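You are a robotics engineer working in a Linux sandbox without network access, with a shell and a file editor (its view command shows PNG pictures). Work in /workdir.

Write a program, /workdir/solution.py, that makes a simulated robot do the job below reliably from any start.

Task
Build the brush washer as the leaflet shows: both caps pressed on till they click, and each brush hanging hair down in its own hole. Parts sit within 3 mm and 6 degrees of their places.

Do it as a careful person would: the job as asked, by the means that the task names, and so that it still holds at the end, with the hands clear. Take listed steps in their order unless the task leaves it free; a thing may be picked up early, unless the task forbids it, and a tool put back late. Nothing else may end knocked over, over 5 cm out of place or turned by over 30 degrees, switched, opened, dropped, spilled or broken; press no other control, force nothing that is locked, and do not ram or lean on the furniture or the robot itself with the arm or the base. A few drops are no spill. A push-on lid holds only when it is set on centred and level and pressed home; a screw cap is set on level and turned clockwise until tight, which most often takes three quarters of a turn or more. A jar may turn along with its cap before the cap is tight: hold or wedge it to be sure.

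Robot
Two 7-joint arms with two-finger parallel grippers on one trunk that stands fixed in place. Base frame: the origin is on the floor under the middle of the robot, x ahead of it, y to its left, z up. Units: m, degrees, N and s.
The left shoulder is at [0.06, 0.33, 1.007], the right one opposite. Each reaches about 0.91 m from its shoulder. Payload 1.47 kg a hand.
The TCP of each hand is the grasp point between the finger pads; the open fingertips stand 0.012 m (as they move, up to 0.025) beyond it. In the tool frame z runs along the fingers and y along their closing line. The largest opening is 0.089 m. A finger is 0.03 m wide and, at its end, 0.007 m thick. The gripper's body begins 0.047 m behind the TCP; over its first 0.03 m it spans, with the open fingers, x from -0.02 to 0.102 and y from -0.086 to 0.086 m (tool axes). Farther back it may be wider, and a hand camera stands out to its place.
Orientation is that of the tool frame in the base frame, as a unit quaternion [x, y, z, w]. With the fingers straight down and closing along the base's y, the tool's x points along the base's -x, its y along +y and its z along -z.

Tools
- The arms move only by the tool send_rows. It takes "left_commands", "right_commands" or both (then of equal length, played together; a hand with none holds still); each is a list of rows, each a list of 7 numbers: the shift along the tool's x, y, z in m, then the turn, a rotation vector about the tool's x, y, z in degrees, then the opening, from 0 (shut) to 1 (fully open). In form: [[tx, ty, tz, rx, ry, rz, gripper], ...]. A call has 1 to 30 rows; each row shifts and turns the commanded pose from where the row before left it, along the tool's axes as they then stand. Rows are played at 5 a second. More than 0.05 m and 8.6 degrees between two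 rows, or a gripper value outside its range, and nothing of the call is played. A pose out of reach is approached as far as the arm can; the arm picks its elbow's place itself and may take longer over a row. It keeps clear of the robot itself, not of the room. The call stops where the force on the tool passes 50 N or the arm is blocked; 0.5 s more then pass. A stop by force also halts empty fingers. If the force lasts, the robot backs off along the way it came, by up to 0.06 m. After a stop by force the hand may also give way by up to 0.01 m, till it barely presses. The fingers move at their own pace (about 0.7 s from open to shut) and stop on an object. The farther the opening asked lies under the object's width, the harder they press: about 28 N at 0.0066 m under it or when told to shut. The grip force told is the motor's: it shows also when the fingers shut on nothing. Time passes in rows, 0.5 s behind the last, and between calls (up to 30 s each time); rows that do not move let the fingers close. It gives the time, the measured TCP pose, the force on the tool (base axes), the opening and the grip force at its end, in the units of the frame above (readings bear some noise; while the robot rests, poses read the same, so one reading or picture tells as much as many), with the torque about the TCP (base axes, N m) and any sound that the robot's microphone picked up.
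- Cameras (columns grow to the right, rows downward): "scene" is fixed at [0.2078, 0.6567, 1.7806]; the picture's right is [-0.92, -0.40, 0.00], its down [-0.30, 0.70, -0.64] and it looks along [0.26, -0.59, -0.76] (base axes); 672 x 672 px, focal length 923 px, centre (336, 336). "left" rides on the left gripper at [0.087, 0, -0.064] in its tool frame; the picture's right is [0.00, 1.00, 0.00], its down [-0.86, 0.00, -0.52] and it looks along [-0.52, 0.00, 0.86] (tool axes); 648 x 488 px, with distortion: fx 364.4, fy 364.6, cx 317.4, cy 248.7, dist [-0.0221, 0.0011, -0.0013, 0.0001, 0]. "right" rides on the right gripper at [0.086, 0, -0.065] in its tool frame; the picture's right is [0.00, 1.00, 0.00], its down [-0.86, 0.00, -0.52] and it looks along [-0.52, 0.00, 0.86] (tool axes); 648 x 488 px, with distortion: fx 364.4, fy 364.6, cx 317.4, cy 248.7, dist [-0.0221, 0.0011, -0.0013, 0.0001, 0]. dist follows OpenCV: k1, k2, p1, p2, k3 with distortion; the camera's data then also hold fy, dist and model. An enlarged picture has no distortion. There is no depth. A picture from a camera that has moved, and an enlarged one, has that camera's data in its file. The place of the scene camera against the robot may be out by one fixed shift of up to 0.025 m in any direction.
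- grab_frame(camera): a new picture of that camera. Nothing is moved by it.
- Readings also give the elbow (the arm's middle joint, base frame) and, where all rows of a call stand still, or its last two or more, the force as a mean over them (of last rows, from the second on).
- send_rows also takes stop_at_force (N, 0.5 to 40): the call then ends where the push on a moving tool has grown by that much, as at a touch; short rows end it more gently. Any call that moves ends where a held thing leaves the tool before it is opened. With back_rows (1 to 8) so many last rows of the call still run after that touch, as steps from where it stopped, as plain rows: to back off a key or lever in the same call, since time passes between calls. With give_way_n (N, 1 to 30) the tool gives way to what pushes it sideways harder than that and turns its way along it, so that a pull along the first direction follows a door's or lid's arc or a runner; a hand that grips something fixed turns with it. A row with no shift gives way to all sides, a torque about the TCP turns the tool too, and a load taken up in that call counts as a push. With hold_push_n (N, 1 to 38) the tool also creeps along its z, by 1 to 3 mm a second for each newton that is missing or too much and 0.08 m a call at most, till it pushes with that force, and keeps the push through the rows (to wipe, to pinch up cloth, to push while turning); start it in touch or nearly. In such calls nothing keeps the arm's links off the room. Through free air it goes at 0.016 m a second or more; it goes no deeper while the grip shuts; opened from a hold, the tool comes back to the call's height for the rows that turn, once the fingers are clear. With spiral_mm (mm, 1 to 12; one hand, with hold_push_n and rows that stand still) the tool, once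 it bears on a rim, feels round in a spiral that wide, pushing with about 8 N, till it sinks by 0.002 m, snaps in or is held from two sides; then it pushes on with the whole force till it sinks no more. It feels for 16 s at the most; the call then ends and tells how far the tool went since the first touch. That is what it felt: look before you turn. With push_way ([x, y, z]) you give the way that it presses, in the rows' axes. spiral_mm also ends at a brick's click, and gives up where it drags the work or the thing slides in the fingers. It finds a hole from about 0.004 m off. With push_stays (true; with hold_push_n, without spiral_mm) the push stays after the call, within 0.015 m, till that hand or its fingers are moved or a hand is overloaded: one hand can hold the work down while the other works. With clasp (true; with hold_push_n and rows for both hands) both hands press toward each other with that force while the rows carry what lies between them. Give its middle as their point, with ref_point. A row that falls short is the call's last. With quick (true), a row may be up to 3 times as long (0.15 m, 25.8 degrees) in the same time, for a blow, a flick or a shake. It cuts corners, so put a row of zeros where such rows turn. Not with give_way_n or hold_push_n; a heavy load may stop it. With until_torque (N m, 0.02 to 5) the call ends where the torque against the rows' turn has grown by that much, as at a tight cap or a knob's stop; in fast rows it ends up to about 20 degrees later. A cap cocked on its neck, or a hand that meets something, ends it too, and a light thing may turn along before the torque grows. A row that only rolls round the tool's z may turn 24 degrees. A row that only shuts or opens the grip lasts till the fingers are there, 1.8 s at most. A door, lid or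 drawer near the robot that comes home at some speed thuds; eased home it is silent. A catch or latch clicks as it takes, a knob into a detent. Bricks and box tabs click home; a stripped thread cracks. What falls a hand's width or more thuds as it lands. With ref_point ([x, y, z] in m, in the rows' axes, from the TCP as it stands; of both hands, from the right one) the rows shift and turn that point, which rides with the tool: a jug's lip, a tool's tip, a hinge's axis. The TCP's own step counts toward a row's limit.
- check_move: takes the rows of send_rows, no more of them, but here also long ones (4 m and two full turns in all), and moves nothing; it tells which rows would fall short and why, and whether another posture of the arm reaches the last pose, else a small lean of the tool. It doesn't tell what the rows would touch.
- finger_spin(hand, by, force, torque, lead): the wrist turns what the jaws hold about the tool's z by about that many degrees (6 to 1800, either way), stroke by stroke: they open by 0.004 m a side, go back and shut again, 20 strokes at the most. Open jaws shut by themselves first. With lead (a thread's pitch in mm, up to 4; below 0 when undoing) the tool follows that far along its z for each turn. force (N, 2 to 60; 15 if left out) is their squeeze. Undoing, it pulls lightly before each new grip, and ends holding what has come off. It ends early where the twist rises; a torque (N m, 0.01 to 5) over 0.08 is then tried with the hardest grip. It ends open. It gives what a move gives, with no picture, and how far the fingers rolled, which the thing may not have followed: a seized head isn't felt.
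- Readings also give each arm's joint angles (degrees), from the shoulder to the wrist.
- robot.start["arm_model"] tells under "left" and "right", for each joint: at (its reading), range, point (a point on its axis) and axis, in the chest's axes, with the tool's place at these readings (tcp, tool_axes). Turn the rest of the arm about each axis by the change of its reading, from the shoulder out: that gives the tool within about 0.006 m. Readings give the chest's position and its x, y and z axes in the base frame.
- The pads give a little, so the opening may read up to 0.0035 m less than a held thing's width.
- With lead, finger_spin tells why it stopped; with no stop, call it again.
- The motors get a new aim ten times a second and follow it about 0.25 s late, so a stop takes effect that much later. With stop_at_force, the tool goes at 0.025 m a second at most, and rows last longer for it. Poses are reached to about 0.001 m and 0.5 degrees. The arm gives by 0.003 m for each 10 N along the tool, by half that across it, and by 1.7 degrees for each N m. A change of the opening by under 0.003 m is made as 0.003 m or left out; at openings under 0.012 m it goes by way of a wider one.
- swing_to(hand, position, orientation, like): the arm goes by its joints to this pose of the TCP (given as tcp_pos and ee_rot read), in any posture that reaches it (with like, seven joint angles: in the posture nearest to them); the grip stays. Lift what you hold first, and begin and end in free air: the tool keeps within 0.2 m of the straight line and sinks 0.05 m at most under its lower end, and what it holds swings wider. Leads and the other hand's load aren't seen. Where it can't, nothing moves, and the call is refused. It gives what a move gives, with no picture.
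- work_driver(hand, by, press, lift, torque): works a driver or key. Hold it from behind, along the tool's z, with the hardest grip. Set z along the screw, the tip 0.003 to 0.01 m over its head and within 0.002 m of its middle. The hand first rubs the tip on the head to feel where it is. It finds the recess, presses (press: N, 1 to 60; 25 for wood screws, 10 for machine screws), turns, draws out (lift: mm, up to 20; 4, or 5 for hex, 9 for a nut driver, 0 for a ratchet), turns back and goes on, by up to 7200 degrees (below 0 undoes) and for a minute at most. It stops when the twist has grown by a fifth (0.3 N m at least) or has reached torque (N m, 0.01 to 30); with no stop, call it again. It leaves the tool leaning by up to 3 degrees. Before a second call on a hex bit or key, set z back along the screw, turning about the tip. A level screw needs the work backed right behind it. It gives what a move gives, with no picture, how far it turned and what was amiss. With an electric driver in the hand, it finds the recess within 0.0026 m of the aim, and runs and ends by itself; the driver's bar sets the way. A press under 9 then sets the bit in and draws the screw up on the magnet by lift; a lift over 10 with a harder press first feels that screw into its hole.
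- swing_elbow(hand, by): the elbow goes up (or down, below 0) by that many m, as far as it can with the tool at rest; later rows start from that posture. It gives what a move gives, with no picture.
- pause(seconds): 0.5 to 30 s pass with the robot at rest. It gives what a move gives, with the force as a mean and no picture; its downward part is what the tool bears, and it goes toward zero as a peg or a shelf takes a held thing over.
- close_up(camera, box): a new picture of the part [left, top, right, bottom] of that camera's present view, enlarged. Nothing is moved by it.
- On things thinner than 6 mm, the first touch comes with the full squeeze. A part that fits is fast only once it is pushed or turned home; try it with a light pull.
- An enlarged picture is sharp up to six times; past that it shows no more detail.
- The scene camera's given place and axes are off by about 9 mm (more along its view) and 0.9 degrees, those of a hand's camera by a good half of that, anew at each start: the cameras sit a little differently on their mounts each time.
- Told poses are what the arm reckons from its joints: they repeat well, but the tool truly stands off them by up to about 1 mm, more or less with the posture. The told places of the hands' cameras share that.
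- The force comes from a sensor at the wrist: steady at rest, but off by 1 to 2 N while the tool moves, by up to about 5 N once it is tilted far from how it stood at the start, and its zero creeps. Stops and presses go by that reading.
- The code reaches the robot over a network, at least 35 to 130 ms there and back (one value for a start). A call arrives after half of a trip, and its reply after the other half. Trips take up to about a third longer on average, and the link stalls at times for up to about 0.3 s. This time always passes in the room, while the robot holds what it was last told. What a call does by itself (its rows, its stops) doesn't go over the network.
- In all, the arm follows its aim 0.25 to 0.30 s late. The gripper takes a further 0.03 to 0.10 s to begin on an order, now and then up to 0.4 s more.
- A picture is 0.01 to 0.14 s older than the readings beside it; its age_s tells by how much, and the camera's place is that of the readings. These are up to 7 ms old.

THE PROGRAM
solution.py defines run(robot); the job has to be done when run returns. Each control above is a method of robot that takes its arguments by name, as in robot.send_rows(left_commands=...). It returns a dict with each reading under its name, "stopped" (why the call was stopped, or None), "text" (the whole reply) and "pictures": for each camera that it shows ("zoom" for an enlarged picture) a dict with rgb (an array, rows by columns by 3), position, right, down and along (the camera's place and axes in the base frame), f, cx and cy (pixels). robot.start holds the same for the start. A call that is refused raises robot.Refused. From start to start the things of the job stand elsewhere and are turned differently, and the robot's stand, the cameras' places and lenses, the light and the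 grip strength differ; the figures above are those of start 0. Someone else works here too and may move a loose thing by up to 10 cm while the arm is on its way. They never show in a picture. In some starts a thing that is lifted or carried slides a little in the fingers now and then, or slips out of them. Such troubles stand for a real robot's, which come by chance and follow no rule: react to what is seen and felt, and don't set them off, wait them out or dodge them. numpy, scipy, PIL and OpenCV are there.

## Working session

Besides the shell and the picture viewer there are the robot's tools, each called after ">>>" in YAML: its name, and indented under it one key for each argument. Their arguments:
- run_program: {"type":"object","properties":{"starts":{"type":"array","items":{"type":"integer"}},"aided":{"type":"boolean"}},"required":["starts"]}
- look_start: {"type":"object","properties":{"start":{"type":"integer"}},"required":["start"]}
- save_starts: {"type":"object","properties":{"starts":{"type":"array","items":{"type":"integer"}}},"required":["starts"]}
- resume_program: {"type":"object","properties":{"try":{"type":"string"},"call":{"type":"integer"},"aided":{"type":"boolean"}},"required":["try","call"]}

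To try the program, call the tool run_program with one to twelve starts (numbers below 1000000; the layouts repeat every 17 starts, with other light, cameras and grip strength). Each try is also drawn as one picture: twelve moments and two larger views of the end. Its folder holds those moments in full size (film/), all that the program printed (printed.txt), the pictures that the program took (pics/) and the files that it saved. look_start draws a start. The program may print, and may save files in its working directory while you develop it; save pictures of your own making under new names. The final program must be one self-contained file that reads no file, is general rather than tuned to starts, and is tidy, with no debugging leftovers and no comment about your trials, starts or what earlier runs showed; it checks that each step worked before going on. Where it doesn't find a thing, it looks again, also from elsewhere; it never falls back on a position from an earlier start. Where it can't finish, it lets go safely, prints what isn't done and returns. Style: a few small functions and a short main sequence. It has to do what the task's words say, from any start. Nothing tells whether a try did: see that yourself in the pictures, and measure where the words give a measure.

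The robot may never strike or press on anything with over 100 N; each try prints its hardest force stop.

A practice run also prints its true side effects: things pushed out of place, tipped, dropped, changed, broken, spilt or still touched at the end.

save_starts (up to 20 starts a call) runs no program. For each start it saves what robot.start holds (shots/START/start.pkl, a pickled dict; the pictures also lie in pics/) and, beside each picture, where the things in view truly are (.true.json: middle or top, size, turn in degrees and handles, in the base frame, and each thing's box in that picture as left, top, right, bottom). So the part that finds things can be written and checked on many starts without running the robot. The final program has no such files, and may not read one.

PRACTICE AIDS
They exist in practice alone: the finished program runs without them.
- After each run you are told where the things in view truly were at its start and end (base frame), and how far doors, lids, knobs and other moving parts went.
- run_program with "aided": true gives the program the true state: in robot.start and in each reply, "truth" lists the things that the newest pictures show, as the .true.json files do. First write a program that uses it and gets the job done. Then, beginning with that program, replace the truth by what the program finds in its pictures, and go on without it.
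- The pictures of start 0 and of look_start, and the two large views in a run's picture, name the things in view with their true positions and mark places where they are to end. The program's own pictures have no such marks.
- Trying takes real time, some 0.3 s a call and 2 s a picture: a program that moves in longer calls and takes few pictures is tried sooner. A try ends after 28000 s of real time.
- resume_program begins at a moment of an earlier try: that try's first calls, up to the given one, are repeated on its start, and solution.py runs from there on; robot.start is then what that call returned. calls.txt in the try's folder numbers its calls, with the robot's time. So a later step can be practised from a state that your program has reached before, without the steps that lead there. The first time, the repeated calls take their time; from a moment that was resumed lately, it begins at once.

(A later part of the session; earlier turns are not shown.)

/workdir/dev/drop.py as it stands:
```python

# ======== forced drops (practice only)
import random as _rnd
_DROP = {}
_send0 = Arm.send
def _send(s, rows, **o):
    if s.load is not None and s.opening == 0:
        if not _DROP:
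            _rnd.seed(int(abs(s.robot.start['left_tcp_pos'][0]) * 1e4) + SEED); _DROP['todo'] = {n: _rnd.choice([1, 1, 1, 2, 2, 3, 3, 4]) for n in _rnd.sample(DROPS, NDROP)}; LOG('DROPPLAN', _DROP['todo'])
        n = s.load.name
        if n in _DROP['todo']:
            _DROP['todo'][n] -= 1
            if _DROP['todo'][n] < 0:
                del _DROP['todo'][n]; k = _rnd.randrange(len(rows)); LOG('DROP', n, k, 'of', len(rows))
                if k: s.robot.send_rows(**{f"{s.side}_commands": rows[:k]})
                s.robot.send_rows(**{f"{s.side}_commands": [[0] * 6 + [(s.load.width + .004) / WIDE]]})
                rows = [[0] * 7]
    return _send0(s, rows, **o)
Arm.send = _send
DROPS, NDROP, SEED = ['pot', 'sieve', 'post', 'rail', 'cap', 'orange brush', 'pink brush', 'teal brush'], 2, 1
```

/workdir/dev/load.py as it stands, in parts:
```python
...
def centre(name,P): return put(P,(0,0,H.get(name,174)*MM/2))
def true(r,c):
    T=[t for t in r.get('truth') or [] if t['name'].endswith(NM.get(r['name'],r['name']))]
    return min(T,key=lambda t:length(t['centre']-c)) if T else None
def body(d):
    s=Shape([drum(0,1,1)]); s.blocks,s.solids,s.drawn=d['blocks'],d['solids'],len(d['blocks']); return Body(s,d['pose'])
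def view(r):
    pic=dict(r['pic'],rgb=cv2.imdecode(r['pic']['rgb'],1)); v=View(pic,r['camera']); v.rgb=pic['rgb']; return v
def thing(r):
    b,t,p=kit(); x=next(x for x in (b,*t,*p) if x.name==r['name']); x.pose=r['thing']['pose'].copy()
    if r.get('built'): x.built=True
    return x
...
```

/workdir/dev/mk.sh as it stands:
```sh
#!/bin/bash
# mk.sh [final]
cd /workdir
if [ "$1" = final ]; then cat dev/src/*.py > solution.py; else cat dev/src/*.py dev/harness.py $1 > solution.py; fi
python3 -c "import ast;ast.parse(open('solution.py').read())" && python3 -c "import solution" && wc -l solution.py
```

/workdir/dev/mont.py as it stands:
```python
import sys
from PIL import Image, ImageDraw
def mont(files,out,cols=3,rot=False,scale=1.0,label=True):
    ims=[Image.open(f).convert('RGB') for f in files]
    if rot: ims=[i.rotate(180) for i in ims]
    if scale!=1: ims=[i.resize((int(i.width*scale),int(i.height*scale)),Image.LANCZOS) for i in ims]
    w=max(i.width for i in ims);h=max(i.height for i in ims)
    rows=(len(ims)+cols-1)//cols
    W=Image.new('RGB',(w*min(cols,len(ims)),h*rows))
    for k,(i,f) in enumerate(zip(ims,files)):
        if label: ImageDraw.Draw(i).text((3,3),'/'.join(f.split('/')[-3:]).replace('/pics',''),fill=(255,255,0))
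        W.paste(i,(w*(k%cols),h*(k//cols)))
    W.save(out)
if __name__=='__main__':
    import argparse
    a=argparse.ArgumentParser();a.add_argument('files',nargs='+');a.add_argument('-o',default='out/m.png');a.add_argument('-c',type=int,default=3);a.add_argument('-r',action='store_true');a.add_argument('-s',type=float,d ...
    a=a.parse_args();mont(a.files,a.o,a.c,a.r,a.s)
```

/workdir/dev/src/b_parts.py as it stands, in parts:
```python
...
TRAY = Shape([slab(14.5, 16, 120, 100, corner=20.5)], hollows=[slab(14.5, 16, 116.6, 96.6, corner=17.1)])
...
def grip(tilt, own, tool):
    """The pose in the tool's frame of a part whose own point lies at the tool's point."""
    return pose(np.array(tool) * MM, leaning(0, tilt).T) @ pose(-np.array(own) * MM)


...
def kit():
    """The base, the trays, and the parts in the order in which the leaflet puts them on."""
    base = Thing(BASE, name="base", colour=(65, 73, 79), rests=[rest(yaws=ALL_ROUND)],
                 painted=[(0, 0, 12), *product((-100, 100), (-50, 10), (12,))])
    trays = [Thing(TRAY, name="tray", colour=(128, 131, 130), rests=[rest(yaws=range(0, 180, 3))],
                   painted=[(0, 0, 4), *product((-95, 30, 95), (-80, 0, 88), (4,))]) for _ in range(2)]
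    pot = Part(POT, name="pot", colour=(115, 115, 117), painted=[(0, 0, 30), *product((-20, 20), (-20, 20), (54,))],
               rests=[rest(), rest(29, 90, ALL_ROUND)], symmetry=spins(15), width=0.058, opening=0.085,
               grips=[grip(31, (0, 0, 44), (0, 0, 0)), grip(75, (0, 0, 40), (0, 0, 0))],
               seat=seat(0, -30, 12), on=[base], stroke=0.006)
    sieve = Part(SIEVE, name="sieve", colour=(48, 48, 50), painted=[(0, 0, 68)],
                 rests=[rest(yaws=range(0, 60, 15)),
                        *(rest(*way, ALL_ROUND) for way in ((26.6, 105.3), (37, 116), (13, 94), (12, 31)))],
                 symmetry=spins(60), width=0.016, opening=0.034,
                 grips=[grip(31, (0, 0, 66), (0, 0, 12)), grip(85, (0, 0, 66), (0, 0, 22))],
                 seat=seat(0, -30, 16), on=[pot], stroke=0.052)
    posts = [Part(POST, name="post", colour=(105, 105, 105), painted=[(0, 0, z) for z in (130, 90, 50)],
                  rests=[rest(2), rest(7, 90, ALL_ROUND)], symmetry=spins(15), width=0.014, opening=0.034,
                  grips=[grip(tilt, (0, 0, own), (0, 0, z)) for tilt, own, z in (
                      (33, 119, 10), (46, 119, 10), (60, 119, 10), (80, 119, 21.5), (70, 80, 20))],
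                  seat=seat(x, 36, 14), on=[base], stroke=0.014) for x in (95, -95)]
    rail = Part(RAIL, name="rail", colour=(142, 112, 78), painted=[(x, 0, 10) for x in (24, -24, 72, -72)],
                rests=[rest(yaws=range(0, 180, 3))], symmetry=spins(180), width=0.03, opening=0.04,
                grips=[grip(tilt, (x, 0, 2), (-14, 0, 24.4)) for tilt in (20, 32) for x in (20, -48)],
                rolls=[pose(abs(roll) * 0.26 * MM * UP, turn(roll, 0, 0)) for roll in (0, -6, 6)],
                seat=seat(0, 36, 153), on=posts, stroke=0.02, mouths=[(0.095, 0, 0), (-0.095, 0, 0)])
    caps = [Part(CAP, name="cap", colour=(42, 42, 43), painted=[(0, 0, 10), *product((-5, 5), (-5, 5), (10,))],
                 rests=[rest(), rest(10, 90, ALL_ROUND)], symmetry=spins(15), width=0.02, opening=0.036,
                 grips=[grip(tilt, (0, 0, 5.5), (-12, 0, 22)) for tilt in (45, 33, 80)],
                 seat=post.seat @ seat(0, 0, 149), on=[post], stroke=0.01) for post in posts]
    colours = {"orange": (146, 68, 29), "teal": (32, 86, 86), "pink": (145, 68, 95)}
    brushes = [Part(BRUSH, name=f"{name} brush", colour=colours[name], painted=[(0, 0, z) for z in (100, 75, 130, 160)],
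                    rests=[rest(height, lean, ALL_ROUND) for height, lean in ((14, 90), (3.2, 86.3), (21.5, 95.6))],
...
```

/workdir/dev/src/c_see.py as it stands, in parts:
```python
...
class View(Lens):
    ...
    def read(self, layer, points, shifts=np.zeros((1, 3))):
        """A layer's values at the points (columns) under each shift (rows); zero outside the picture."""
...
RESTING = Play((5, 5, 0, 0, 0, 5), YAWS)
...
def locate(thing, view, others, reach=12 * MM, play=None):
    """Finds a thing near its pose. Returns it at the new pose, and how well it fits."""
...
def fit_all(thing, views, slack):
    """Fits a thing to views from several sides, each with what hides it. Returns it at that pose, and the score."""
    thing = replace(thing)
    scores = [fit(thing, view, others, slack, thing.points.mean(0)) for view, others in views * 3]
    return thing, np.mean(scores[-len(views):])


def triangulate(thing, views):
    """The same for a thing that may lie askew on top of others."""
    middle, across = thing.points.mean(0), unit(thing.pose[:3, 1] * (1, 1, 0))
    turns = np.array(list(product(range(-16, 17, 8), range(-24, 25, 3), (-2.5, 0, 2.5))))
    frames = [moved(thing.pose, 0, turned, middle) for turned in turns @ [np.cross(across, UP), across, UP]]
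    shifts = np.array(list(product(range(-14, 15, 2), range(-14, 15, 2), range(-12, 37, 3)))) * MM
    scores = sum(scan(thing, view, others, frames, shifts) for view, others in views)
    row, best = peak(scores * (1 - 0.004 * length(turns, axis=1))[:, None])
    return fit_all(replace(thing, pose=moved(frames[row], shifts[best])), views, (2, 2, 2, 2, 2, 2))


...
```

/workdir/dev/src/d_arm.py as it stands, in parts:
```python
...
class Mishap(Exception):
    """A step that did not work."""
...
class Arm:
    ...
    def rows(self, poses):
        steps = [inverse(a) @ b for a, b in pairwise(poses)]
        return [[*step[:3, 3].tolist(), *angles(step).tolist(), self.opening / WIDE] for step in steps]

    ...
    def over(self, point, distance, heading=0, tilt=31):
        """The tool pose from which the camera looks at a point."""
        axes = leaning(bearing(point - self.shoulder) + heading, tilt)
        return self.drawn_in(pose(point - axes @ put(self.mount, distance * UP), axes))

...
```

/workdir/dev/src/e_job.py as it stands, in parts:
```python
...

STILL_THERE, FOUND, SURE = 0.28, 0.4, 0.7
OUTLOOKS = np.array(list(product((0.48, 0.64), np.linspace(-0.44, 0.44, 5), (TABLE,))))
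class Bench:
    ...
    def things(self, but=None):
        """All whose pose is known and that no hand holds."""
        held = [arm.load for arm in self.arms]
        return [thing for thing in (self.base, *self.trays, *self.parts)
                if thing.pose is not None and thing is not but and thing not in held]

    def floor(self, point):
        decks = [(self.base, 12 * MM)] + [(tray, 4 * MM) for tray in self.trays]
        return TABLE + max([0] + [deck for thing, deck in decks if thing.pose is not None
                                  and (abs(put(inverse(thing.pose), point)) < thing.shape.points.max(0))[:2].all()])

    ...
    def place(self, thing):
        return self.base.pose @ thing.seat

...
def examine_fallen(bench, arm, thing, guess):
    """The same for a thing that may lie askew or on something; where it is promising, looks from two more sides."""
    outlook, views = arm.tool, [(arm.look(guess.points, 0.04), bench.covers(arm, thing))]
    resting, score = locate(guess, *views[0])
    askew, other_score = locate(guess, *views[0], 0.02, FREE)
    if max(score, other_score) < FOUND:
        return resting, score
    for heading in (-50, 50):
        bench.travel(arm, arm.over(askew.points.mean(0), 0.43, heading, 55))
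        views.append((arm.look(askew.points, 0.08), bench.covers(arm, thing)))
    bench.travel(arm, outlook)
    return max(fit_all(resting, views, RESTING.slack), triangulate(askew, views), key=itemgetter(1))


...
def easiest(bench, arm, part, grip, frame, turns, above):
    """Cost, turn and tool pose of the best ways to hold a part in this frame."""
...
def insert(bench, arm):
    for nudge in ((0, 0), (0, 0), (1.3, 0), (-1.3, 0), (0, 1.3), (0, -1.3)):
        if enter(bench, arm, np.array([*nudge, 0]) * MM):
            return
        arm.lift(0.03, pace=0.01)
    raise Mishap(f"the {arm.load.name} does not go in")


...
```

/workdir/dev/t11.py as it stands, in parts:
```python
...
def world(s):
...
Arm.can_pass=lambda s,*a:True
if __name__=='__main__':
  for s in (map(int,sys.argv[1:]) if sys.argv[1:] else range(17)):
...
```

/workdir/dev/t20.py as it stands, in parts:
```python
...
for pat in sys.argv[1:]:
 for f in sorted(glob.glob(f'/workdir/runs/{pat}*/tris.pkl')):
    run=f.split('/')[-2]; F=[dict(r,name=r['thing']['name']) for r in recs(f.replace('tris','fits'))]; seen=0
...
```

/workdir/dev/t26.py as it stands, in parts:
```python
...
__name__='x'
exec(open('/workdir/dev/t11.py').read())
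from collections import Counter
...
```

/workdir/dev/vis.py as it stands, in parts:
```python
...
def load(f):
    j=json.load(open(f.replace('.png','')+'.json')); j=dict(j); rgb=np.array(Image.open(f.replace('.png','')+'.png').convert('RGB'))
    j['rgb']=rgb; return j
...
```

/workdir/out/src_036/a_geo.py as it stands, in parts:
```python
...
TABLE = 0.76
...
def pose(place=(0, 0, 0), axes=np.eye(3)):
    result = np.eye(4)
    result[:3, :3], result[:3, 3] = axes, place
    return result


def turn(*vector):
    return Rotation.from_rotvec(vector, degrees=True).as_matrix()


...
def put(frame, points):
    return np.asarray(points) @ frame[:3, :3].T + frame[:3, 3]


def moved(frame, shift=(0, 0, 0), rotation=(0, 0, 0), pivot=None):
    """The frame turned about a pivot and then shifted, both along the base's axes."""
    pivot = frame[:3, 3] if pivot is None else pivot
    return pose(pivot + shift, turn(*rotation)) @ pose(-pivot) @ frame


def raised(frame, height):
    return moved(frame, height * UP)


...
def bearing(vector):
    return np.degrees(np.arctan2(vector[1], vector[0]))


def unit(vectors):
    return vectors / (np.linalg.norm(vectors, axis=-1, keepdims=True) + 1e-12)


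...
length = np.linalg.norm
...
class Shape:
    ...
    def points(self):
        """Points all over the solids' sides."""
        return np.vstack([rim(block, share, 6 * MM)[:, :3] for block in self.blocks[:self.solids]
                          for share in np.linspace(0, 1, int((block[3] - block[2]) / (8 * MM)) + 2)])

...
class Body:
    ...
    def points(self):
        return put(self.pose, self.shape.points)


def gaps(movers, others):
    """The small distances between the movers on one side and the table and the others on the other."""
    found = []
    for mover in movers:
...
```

```bash
cd /workdir/dev && cat > /tmp/tw2.py <<'E'
def tweak(b):
    for p in b.parts[2:4]:
        p.grips=list(p.grips)+[grip(t,(0,0,o),(0,0,z)) for t,o,z in ((60,100,19),(85,100,21.5),(70,130,20))]
E
cat > /tmp/tw3.py <<'E'
_plan=plan
def plan(b,part):
    try: return _plan(b,part)
    except Mishap: pass
    G=[pose(axes=turn(0,0,f))@g for g in part.grips for f in (0,180)]
    c=[(round(x[0]),a.side[0],i) for a in b.arms for i,g in enumerate(G) for x in easiest(b,a,part,g,part.pose,part.symmetry,.02)]
    print(part.name,(part.points.mean(0)-b.base.pose[:3,3])[:2].round(3),part.pose[:2,2].round(1),'base x',b.base.pose[0,3].round(2),sorted(c)[:3],flush=True)
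    if not c or min(c)[0]>=100: raise Mishap()
E
time (timeout 570 python3 t26.py 0 post /tmp/tw2.py & timeout 570 python3 t26.py 0 post /tmp/tw3.py; wait)
```

```text
post [ 0.098 -0.075] [-0.4 -0.9] base x 0.62 [(104, 'r', 9), (106, 'r', 7), (113, 'r', 8)]
post [ 0.118 -0.075] [0.3 0.9] base x 0.62 []
post [-0.001  0.287] [0.8 0.6] base x 0.68 [(167, 'l', 7), (172, 'l', 6), (762, 'l', 8)]
post [0.103 0.088] [-0.4 -0.9] base x 0.68 [(220, 'r', 5), (234, 'r', 4), (472, 'r', 3)]
post [0.076 0.14 ] [-1.  0.] base x 0.68 [(104, 'l', 9), (108, 'l', 7), (120, 'l', 8)]
post [ 0.089 -0.057] [-0.3 -0.9] base x 0.7 [(114, 'r', 9), (116, 'r', 7), (121, 'r', 8)]
post [ 0.132 -0.014] [ 0.6 -0.8] base x 0.7 []
post [0.05  0.252] [ 0.4 -0.9] base x 0.7 []
post [0.034 0.29 ] [ 0.3 -1. ] base x 0.7 []
post [0.126 0.083] [ 0.7 -0.7] base x 0.7 []
post [0.016 0.194] [-1.   0.1] base x 0.7 [(107, 'l', 9), (109, 'l', 7), (125, 'l', 8)]
post [0.062 0.286] [ 0.5 -0.9] base x 0.7 []
post [0.117 0.376] [ 0.2 -1. ] base x 0.7 []
post [-0.001  0.27 ] [-0.2  1. ] base x 0.66 [(148, 'l', 3), (148, 'l', 5), (152, 'l', 1)]
post [-0.05   0.254] [0.5 0.9] base x 0.66 [(199, 'l', 1), (245, 'l', 8), (246, 'l', 9)]
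post [0.119 0.076] [-0.2  1. ] base x 0.63 [(142, 'l', 5), (152, 'l', 4), (427, 'l', 3)]
post [0.032 0.271] [0. 1.] base x 0.59 [(162, 'l', 3), (166, 'l', 1), (166, 'l', 5)]
post [0.042 0.301] [0.6 0.8] base x 0.59 [(124, 'l', 7), (127, 'l', 4), (144, 'l', 6)]
post [0.153 0.14 ] [ 0.1 -1. ] base x 0.59 []
post [0.052 0.314] [ 0.2 -1. ] base x 0.53 [(115, 'l', 6), (118, 'l', 7), (125, 'l', 4)]
post [0.097 0.04 ] [-0.4  0.9] base x 0.53 [(104, 'l', 9), (105, 'l', 7), (114, 'l', 8)]
post [0.031 0.243] [-1.  -0.2] base x 0.53 [(105, 'l', 7), (110, 'l', 9), (113, 'r', 7)]
post table 4/15; post tray 28/39;
post table 6/15; post tray 34/39;
real	3m33.185s
user	5m27.854s
sys	0m0.533s
```

```bash
cd /workdir/dev && cat > t27.py <<'E'
"""feasibility matrix of candidate grips on fallen poses: t27.py half name"""
__name__='x'
exec(open('/workdir/dev/t11.py').read())
name=sys.argv[2]
def depth(t): return round(25-(5.5-15*abs(np.cos(np.radians(t))))/np.sin(np.radians(t)),1)
C=dict(post=[(t,(0,0,o),(0,0,depth(t))) for t in (50,60,70,80,88) for o in (55,80,100,119,135)],
       pot=[(t,(0,0,o),(0,0,z)) for t in (45,55,65,75,83) for o,z in ((30,4),(42,4),(50,8))],
       rail=[(t,(x,0,2),(-14,0,24.4)) for t in (8,20,32,45) for x in (-72,-48,-20,20,48,72)])[name]
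G=[grip(*c) for c in C]; rows=[]
for s in range(int(sys.argv[1]),17,2):
    bench=world(s); rail=bench.parts[4]; pot=bench.parts[0]
    if any(p.pose is None for p in bench.parts): continue
    bench.trays[1].pose=pose((*put(rail.pose,(0,-.065,0))[:2],TABLE),turn(0,0,bearing(rail.pose[:,0])))
    bench.trays[0].pose=pose((*put(pot.pose,(.061,.041,0))[:2],TABLE),turn(0,0,bearing(pot.pose[:,0])))
    for ip,part in enumerate(bench.parts):
        rng=np.random.default_rng(s*100+ip+7)
        if name==part.name:
            P=part.pose; part.mishaps=0; turns=[a@r for a in part.symmetry for r in part.rolls]
            sets={(a.side,i):min([x[0] for x in easiest(bench,a,part,g,bench.place(part),part.symmetry,part.stroke+.005)]+[999]) for a in bench.arms for i,g in enumerate(G)}
            for k in range(3 if name=='post' else 6):
                while True:
                    a=rng.uniform(0,1); mid=(1-a)*P[:3,3]+a*bench.place(part)[:3,3]+rng.normal(0,.035,3)
                    F=pose(axes=turn(0,0,rng.uniform(0,360)))@part.rests[-1][0]; c=put(F,part.shape.points.mean(0))
                    part.pose=moved(F,(mid[0]-c[0],mid[1]-c[1],bench.floor(mid))); fl=np.array([bench.floor(p) for p in part.points[::9]])
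                    if gaps([replace(part,pose=raised(part.pose,.003))],[t for t in bench.things(but=part) if t.shape not in(TRAY,)]).min()>0 and np.ptp(fl)<.001: break
                rows.append([min([sets[a.side,i]+x[0] for a in bench.arms if sets[a.side,i]<100 for x in easiest(bench,a,part,g,part.pose,turns,.02)]+[999]) for i,g in enumerate(G)])
            part.pose=P
        part.built,part.pose=True,bench.place(part)
pickle.dump((C,np.array(rows)),open(f'/tmp/m_{name}{sys.argv[1]}.pkl','wb'))
E
cat > t28.py <<'E'
import pickle,numpy as np,sys
for name in sys.argv[1:]:
    D=[pickle.load(open(f'/tmp/m_{name}{h}.pkl','rb')) for h in (0,1)]; C=D[0][0]; M=np.vstack([d[1] for d in D])<80
    print(name,len(M),'any',M.any(1).sum()); left=np.ones(len(M),bool)
    for _ in range(6):
        i=M[left].sum(0).argmax(); print('  ',C[i],M[left,i].sum(),'alone',M[:,i].sum()); left&=~M[:,i]
E
(for n in post pot rail; do for h in 0 1; do python3 t27.py $h $n & done; wait; done; python3 t28.py post pot rail) 2>&1 | tail -30
```

```text
Still running in the background as job /tmp/bash_jobs.1000/28f87e997109 (pid 11192).
```

```bash
cat /tmp/bash_jobs.1000/28f87e997109/stdout /tmp/bash_jobs.1000/28f87e997109/stderr
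```

```text
post 102 any 86
   (80, (0, 0, 80), (0, 0, np.float64(22.1))) 61 alone 61
   (70, (0, 0, 135), (0, 0, np.float64(24.6))) 13 alone 47
   (88, (0, 0, 55), (0, 0, np.float64(20.0))) 7 alone 57
   (60, (0, 0, 55), (0, 0, np.float64(27.3))) 2 alone 54
   (80, (0, 0, 100), (0, 0, np.float64(22.1))) 1 alone 59
   (88, (0, 0, 80), (0, 0, np.float64(20.0))) 1 alone 59
pot 102 any 71
   (83, (0, 0, 42), (0, 0, 4)) 67 alone 67
   (45, (0, 0, 50), (0, 0, 8)) 3 alone 28
   (83, (0, 0, 50), (0, 0, 8)) 1 alone 65
   (45, (0, 0, 30), (0, 0, 4)) 0 alone 19
   (45, (0, 0, 30), (0, 0, 4)) 0 alone 19
   (45, (0, 0, 30), (0, 0, 4)) 0 alone 19
rail 102 any 90
   (8, (-72, 0, 2), (-14, 0, 24.4)) 74 alone 74
   (32, (-48, 0, 2), (-14, 0, 24.4)) 8 alone 67
   (20, (-72, 0, 2), (-14, 0, 24.4)) 3 alone 73
   (32, (72, 0, 2), (-14, 0, 24.4)) 3 alone 72
   (8, (72, 0, 2), (-14, 0, 24.4)) 1 alone 68
   (45, (-72, 0, 2), (-14, 0, 24.4)) 1 alone 51
```

```bash
cd /workdir && cat > /tmp/e1.py <<'E'
import sys; sys.path.insert(0,'/workdir/dev'); from ed import *
sub('b',('grip(75, (0, 0, 40), (0, 0, 0))]','grip(82, (0, 0, 42), (0, 0, 4))]'),
('''(33, 119, 10), (46, 119, 10), (60, 119, 10), (80, 119, 21.5), (70, 80, 20))],''','''(33, 119, 10), (46, 119, 10), (60, 119, 10), (80, 119, 22), (80, 80, 22), (70, 119, 24),
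                      (87, 55, 20))],'''),
('''grips=[grip(tilt, (x, 0, 2), (-14, 0, 24.4)) for tilt in (20, 32) for x in (20, -48)],''','''grips=[grip(tilt, (x, 0, 2), (-14, 0, 24.4))
                       for tilt, x in ((20, 20), (20, -48), (32, 20), (32, -48), (10, -72), (32, 72))],'''))
E
python3 /tmp/e1.py && dev/mk.sh; grep -E "DROP|MISHAP|search|TRI|see pot" runs/038_start151/log2.txt | cut -c1-150 | sed -n 8,42p; ls runs/038_start151/state*
```

```text
1312 solution.py
[66 85s]   search cap 0.2s [657.6 206.1 764. ] [712.7 206.3 764. ] [580.1 116.9 772. ] [690.8 132.5 772. ]
[68 86s]   search cap 0.5s [712.7 206.3 764. ] [580.1 116.9 772. ] [690.8 132.5 772. ]
[76 97s]   search base 1.0s [648.4   2.9 760. ] [651.9   3.3 760. ] [720.1  10.  760. ] [649.1  -1.8 760. ] [596.6  -2.8 760. ]
[100 140s]   search tray 0.7s [ 654.1 -277.9  760. ] [ 605.8 -278.1  760. ] [ 605.8 -261.6  760. ] [ 654.1 -261.7  760. ] [ 568.6 -278.3  760. ] [ 689
[106 145s]   search rail 0.9s [ 721.1 -277.4  764. ] [ 721.1 -264.   764. ] [ 721.2 -290.6  764. ] [ 659.8 -124.6  760. ] [ 721.3 -325.9  764. ] [ 721
[108 147s]   search orange brush 0.6s [ 629.  -192.9  778. ] [ 631.2 -417.5  778. ] [ 631.8 -160.3  778. ] [ 629.2 -175.3  778. ] [ 521.6 -356.9  778.
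[120 156s]   search teal brush 0.6s [ 673.2 -192.6  778. ] [ 675.2 -417.3  778. ] [ 675.2 -422.8  778. ] [ 672.5 -455.3  778. ] [ 673.6 -165.2  778. ]
[136 168s]   search pink brush 0.6s [ 584.8 -193.   778. ] [ 586.  -417.8  778. ] [ 585.9 -423.2  778. ] [ 585.6 -166.2  778. ] [ 585.9 -448.1  778. ]
[157 195s]   see pot 0.61 at [622.3 351.5 764. ] moved [-0.1 -0.1  0. ] [ 0.  -0.  -1.6] err [0.3 0.5 0. ] tilt 0
[160 200s]   see pot 0.58 at [622.2 351.6 764. ] moved [-0.1  0.1  0. ] [ 0.  -0.   2.9] err [0.2 0.6 0. ] tilt 0
[164 206s] DROPPLAN {'pot': 1, 'post': 2}
[165 207s] DROP pot 3 of 9
[168 212s] MISHAP the pot slipped out of the fingers
[177 225s]   search pot 1.3s [580.9 398.7 793. ] [512.4 273.3 789. ] [577.  375.2 793. ] [562.3 211.4 793. ] [597.3 149.8 801. ] [743.2 210.  793. ] [
[179 227s]   see pot 0.33 at [580.8 398.4 793. ] moved [-0.2 -0.3  0. ] [-0.  -0.  -0.1] err [ 0.7  1.8 -0. ] tilt 90
[179 227s]   see pot 0.46 at [581.4 398.4 792.3] moved [ 0.4 -0.3 -0.7] [-1.5 -0.2 -1.5] err [0.6 1.7 0.1] tilt 90
[189 243s] TRI pot 0.43 at [582.  396.8 793.3] axis [0.13, -0.99, 0.06] err [0.6 0.1 1.9] tilt 90 2.7s
[191 247s]   see pot 0.26 at [507.8 272.6 789. ] moved [-4.6 -0.7  0. ] [0.  0.  1.8] err [-49.2 -96.   -4. ] tilt 90
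[191 247s]   see pot 0.32 at [506.5 272.3 781.5] moved [-6.  -1.  -7.5] [0.  0.3 1.4] err [-50.5 -96.5 -11.7] tilt 90
[193 249s]   see pot 0.19 at [576.8 374.1 793. ] moved [-0.2 -1.1 -0. ] [ 0. -0.  3.] err [19.8  6.2 -0. ] tilt 90
[193 249s]   see pot 0.20 at [576.8 373.9 793.1] moved [-0.2 -1.3  0.1] [ 0.  -0.2  3.3] err [19.8  6.2  0.2] tilt 90
[195 251s]   see pot 0.21 at [563.  212.2 793. ] moved [ 0.7  0.9 -0. ] [-0.   0.  -0.7] err [   6.  -156.1   -0. ] tilt 90
[195 251s]   see pot 0.30 at [563.5 215.2 798.4] moved [1.2 3.8 5.4] [-0.   0.5 -2.2] err [   6.5 -153.8    5.2] tilt 90
[197 254s]   see pot 0.17 at [597.6 152.9 801. ] moved [0.2 3.1 0. ] [ 0.   0.  -1.1] err [  15.3 -244.     8. ] tilt 90
[197 254s]   see pot 0.20 at [599.9 133.  805.4] moved [  2.6 -16.9   4.4] [-0.2 -0.   0. ] err [  18.2 -263.8   12.5] tilt 90
[199 256s]   see pot 0.14 at [741.5 211.8 793. ] moved [-1.7  1.8  0. ] [0.  0.  0.8] err [ 128.5 -156.3    0. ] tilt 90
[199 256s]   see pot 0.14 at [740.7 212.6 794.8] moved [-2.5  2.7  1.8] [0.  0.2 1.2] err [ 127.7 -155.6    1.9] tilt 90
[201 258s]   see pot 0.16 at [590.4 369.9 764. ] moved [-3.6 -3.   0. ] [-0. -0.  3.] err [ 5.4  0.9 -1. ] tilt 90
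[201 258s]   see pot 0.17 at [589.8 370.5 760.8] moved [-4.2 -2.5 -3.2] [0.1 0.  3. ] err [ 4.8  1.4 -4.2] tilt 90
[203 263s] MISHAP no hand can reach the pot
[207 269s]   search pot 1.1s [562.  220.9 793. ] [558.4 364.7 793. ] [574.2 367.2 793. ] [715.9 403.3 793. ] [709.7 378.4 764. ] [564.3 308.1 793. ] [
[209 271s]   see pot 0.32 at [559.2 220.8 793. ] moved [-2.8 -0.  -0. ] [0.  0.  1.2] err [   2.2 -148.5   -0. ] tilt 90
[209 271s]   see pot 0.33 at [559.3 220.3 793.2] moved [-2.7 -0.6  0.2] [0.  1.2 1.4] err [   2.3 -149.    -0.4] tilt 90
[211 273s]   see pot 0.37 at [557.6 363.6 793. ] moved [-0.8 -1.1  0. ] [ 0.  -0.  -0.2] err [ 0.3 -1.3  0. ] tilt 90
[211 273s]   see pot 0.28 at [574.7 366.  793.6] moved [16.4  1.3  0.6] [-0.   0.1  0.5] err [17.4  1.5  0.6] tilt 90
runs/038_start151/state152.pkl
```

```bash
cd /workdir && python3 dev/mont.py runs/038_start151/v189_tri0.jpg runs/038_start151/v189_tri1.jpg runs/038_start151/v189_tri2.jpg runs/038_start151/v211_pot.jpg -c 2 -s 0.7 -o out/a.png; grep -E "pot" runs/038_start151/log2.txt | grep -o "^\[[0-9]* .*see pot [0-9.]* at \[[^]]*\]" | awk '$5>0.33' | cut -c1-70 | head -30
```

```text
[38 63s]   see pot 0.72 at [622.3 351.6 764. ]
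[157 195s]   see pot 0.61 at [622.3 351.5 764. ]
[160 200s]   see pot 0.58 at [622.2 351.6 764. ]
[179 227s]   see pot 0.46 at [581.4 398.4 792.3]
[211 273s]   see pot 0.37 at [557.6 363.6 793. ]
[277 348s]   see pot 0.48 at [620.3  24.5 757.2]
[305 388s]   see pot 0.45 at [581.7 398.5 792.3]
[333 425s]   see pot 0.55 at [620.2   5.4 776.4]
[345 443s]   see pot 0.42 at [621.5   5.9 763.8]
[357 463s]   see pot 0.54 at [618.7   4.9 776.9]
[381 496s]   see pot 0.39 at [599.1   4.4 772. ]
[381 496s]   see pot 0.54 at [599.1   4.5 778.8]
[393 515s]   see pot 0.38 at [598.4   4.6 772. ]
[393 515s]   see pot 0.57 at [599.1   4.5 778.2]
[409 539s]   see pot 0.57 at [598.7   5.3 778.8]
[427 564s]   see pot 0.36 at [598.8   5.1 772. ]
[427 564s]   see pot 0.58 at [599.1   6.  778.5]
[443 588s]   see pot 0.40 at [ 629.8 -298.1  815.6]
[465 618s]   see pot 0.50 at [618.6 -17.8 757.5]
[503 671s]   see pot 0.35 at [557.5 363.6 793. ]
[505 673s]   see pot 0.35 at [561.1 308.  796.1]
[563 739s]   see pot 0.45 at [620.1  26.1 757.8]
[595 782s]   see pot 0.44 at [581.7 398.6 791.6]
[611 806s]   see pot 0.34 at [547.7 294.1 797.1]
[617 813s]   see pot 0.35 at [553.2 296.1 772.3]
[623 822s]   see pot 0.37 at [619.    5.1 772. ]
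[623 822s]   see pot 0.54 at [618.7   5.1 776.2]
[635 843s]   see pot 0.56 at [618.8   5.  777.3]
[649 866s]   see pot 0.40 at [620.5   4.4 759.3]
[663 884s]   see pot 0.35 at [599.2   4.3 772. ]
```

View /workdir/out/a.png

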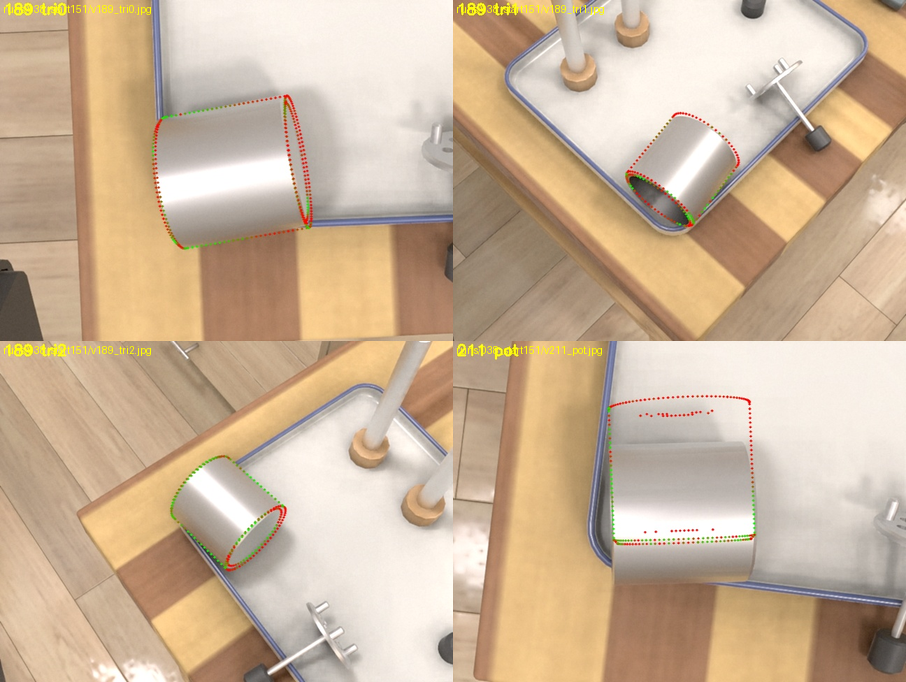

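```bash
cd /workdir/dev && cat > t29.py <<'E'
from load import *
def tris(pat):
    for f in sorted(glob.glob(f'/workdir/runs/{pat}*/tris.pkl')):
        with open(f,'rb') as h:
            while True:
                try: r=pickle.load(h)
                except EOFError: break
                r['run']=f.split('/')[-2]; r['name']=r['thing']['name']; yield r
if __name__=='__main__':
  for r in tris(sys.argv[1]):
    if r['name'] not in sys.argv[2].split(','): continue
    th=thing(r); c=centre(th.name,th.pose); t=true(r,c)
    if t is None or length(t['centre']-c)>.015 or abs(th.pose[2,2])>.7: continue
    V=[(view(v),[body(o) for o in v['others']]) for v in r['views']]
    out=[]
    for a in (0,180):
        g=replace(th,pose=moved(th.pose,0,(0,0,a),c)); f,s=fit_all(g,V,RESTING.slack); f2,s2=triangulate(g,V)
        out.append(f"{a}: one {locate(g,*V[0])[1]:.2f} all {s:.2f} tri {s2:.2f} e{length(centre(th.name,f2.pose)-t['centre'])*1e3:.1f}")
    print(r['run'],r['n'],th.name,*out,sep=' | ',flush=True)
E
timeout 550 python3 t29.py 03 pot,cap,post
```

```text
037_start138 | 268 | post | 0: one 0.40 all 0.27 tri 0.31 e20.0 | 180: one 0.34 all 0.23 tri 0.52 e2.6
037_start138 | 284 | post | 0: one 0.44 all 0.30 tri 0.52 e2.4 | 180: one 0.35 all 0.26 tri 0.38 e4.5
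037_start144 | 246 | post | 0: one 0.52 all 0.34 tri 0.51 e0.4 | 180: one 0.43 all 0.16 tri 0.34 e4.5
037_start144 | 286 | post | 0: one 0.52 all 0.36 tri 0.50 e1.5 | 180: one 0.40 all 0.19 tri 0.38 e6.7
037_start144 | 335 | post | 0: one 0.51 all 0.39 tri 0.46 e1.8 | 180: one 0.41 all 0.22 tri 0.30 e5.7
037_start144 | 387 | post | 0: one 0.52 all 0.35 tri 0.48 e0.9 | 180: one 0.30 all 0.18 tri 0.32 e7.7
037_start144 | 425 | post | 0: one 0.51 all 0.40 tri 0.49 e1.1 | 180: one 0.40 all 0.19 tri 0.32 e9.0
038_start148 | 322 | post | 0: one 0.41 all 0.39 tri 0.40 e6.0 | 180: one 0.38 all 0.10 tri 0.49 e1.1
038_start148 | 336 | post | 0: one 0.55 all 0.49 tri 0.51 e1.8 | 180: one 0.38 all 0.21 tri 0.23 e6.7
038_start151 | 189 | pot | 0: one 0.46 all 0.48 tri 0.43 e2.0 | 180: one 0.35 all 0.42 tri 0.63 e1.8
038_start151 | 315 | pot | 0: one 0.45 all 0.47 tri 0.32 e3.5 | 180: one 0.37 all 0.46 tri 0.67 e1.9
038_start151 | 605 | pot | 0: one 0.44 all 0.46 tri 0.25 e7.4 | 180: one 0.36 all 0.45 tri 0.67 e1.8
038_start151 | 813 | pot | 0: one 0.44 all 0.44 tri 0.22 e6.9 | 180: one 0.53 all 0.52 tri 0.62 e2.0
038_start151 | 887 | pot | 0: one 0.45 all 0.46 tri 0.27 e7.3 | 180: one 0.36 all 0.46 tri 0.67 e1.7
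038_start151 | 1163 | pot | 0: one 0.45 all 0.47 tri 0.45 e4.8 | 180: one 0.36 all 0.45 tri 0.67 e1.9
```

```bash
cd /workdir && cat > /tmp/e1.py <<'E'
import sys; sys.path.insert(0,'/workdir/dev'); from ed import *
sub('a',('''        return put(self.pose, self.shape.points)
''','''        return put(self.pose, self.shape.points)

    @property
    def middle(self):
        return put(self.pose, (self.shape.points.min(0) + self.shape.points.max(0)) / 2)
'''))
sub('c',('slack, thing.points.mean(0))','slack, thing.middle)'),
('''    middle, across = thing.points.mean(0), unit(thing.pose[:3, 1] * (1, 1, 0))
''','''    across = unit(thing.pose[:3, 1] * (1, 1, 0))
'''),('moved(thing.pose, 0, turned, middle) for turned in turns @','moved(thing.pose, 0, turned, thing.middle) for turned in turns @'))
sub('e',('STILL_THERE, FOUND, SURE = 0.28, 0.4, 0.7','STILL_THERE, PROMISING, FOUND, SURE = 0.28, 0.34, 0.4, 0.7'),
('max(score, other_score) < FOUND','max(score, other_score) < PROMISING'),
('arm.over(askew.points.mean(0),','arm.over(askew.middle,'),
('''    return max(fit_all(resting, views, RESTING.slack), triangulate(askew, views), key=itemgetter(1))
''','''    ways_round = [replace(askew, pose=moved(askew.pose, 0, (0, 0, yaw), askew.middle)) for yaw in (0, 180)]
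    return max(fit_all(resting, views, RESTING.slack), *(triangulate(way, views) for way in ways_round),
               key=itemgetter(1))
'''))
sub('/workdir/dev/drop.py',("['pot', 'sieve', 'post', 'rail', 'cap', 'orange brush', 'pink brush', 'teal brush'], 2, 1","['pot', 'post', 'rail'], 1, 2"),("[1, 1, 1, 2, 2, 3, 3, 4]","[1, 1, 1, 1, 2, 3]"))
E
python3 /tmp/e1.py && dev/mk.sh dev/drop.py; cat dev/sum.py
```

```text
1338 solution.py
"""sum.py RUN: mishaps, weak scores, end offsets"""
import sys,glob,re,numpy as np
for d in sorted(glob.glob(f'/workdir/runs/{sys.argv[1]}*/'),key=lambda d:int(re.findall(r'\d+',d)[-1])):
    L=open(d+'log2.txt').read().split('\n'); s=int(re.findall(r'\d+',d)[-1]); out=[]
    for l in L:
        if 'MISHAP' in l or 'REFUSED' in l or 'Error' in l or 'thud' in l or 'CAL failed' in l or 'FINAL' in l: out.append(re.sub(r' +',' ',re.sub(r'send.*heard','heard',l))[:150])
    print(f'{s} (L{s%17})',L[-2][:40]); [print('    ',o) for o in out]
```

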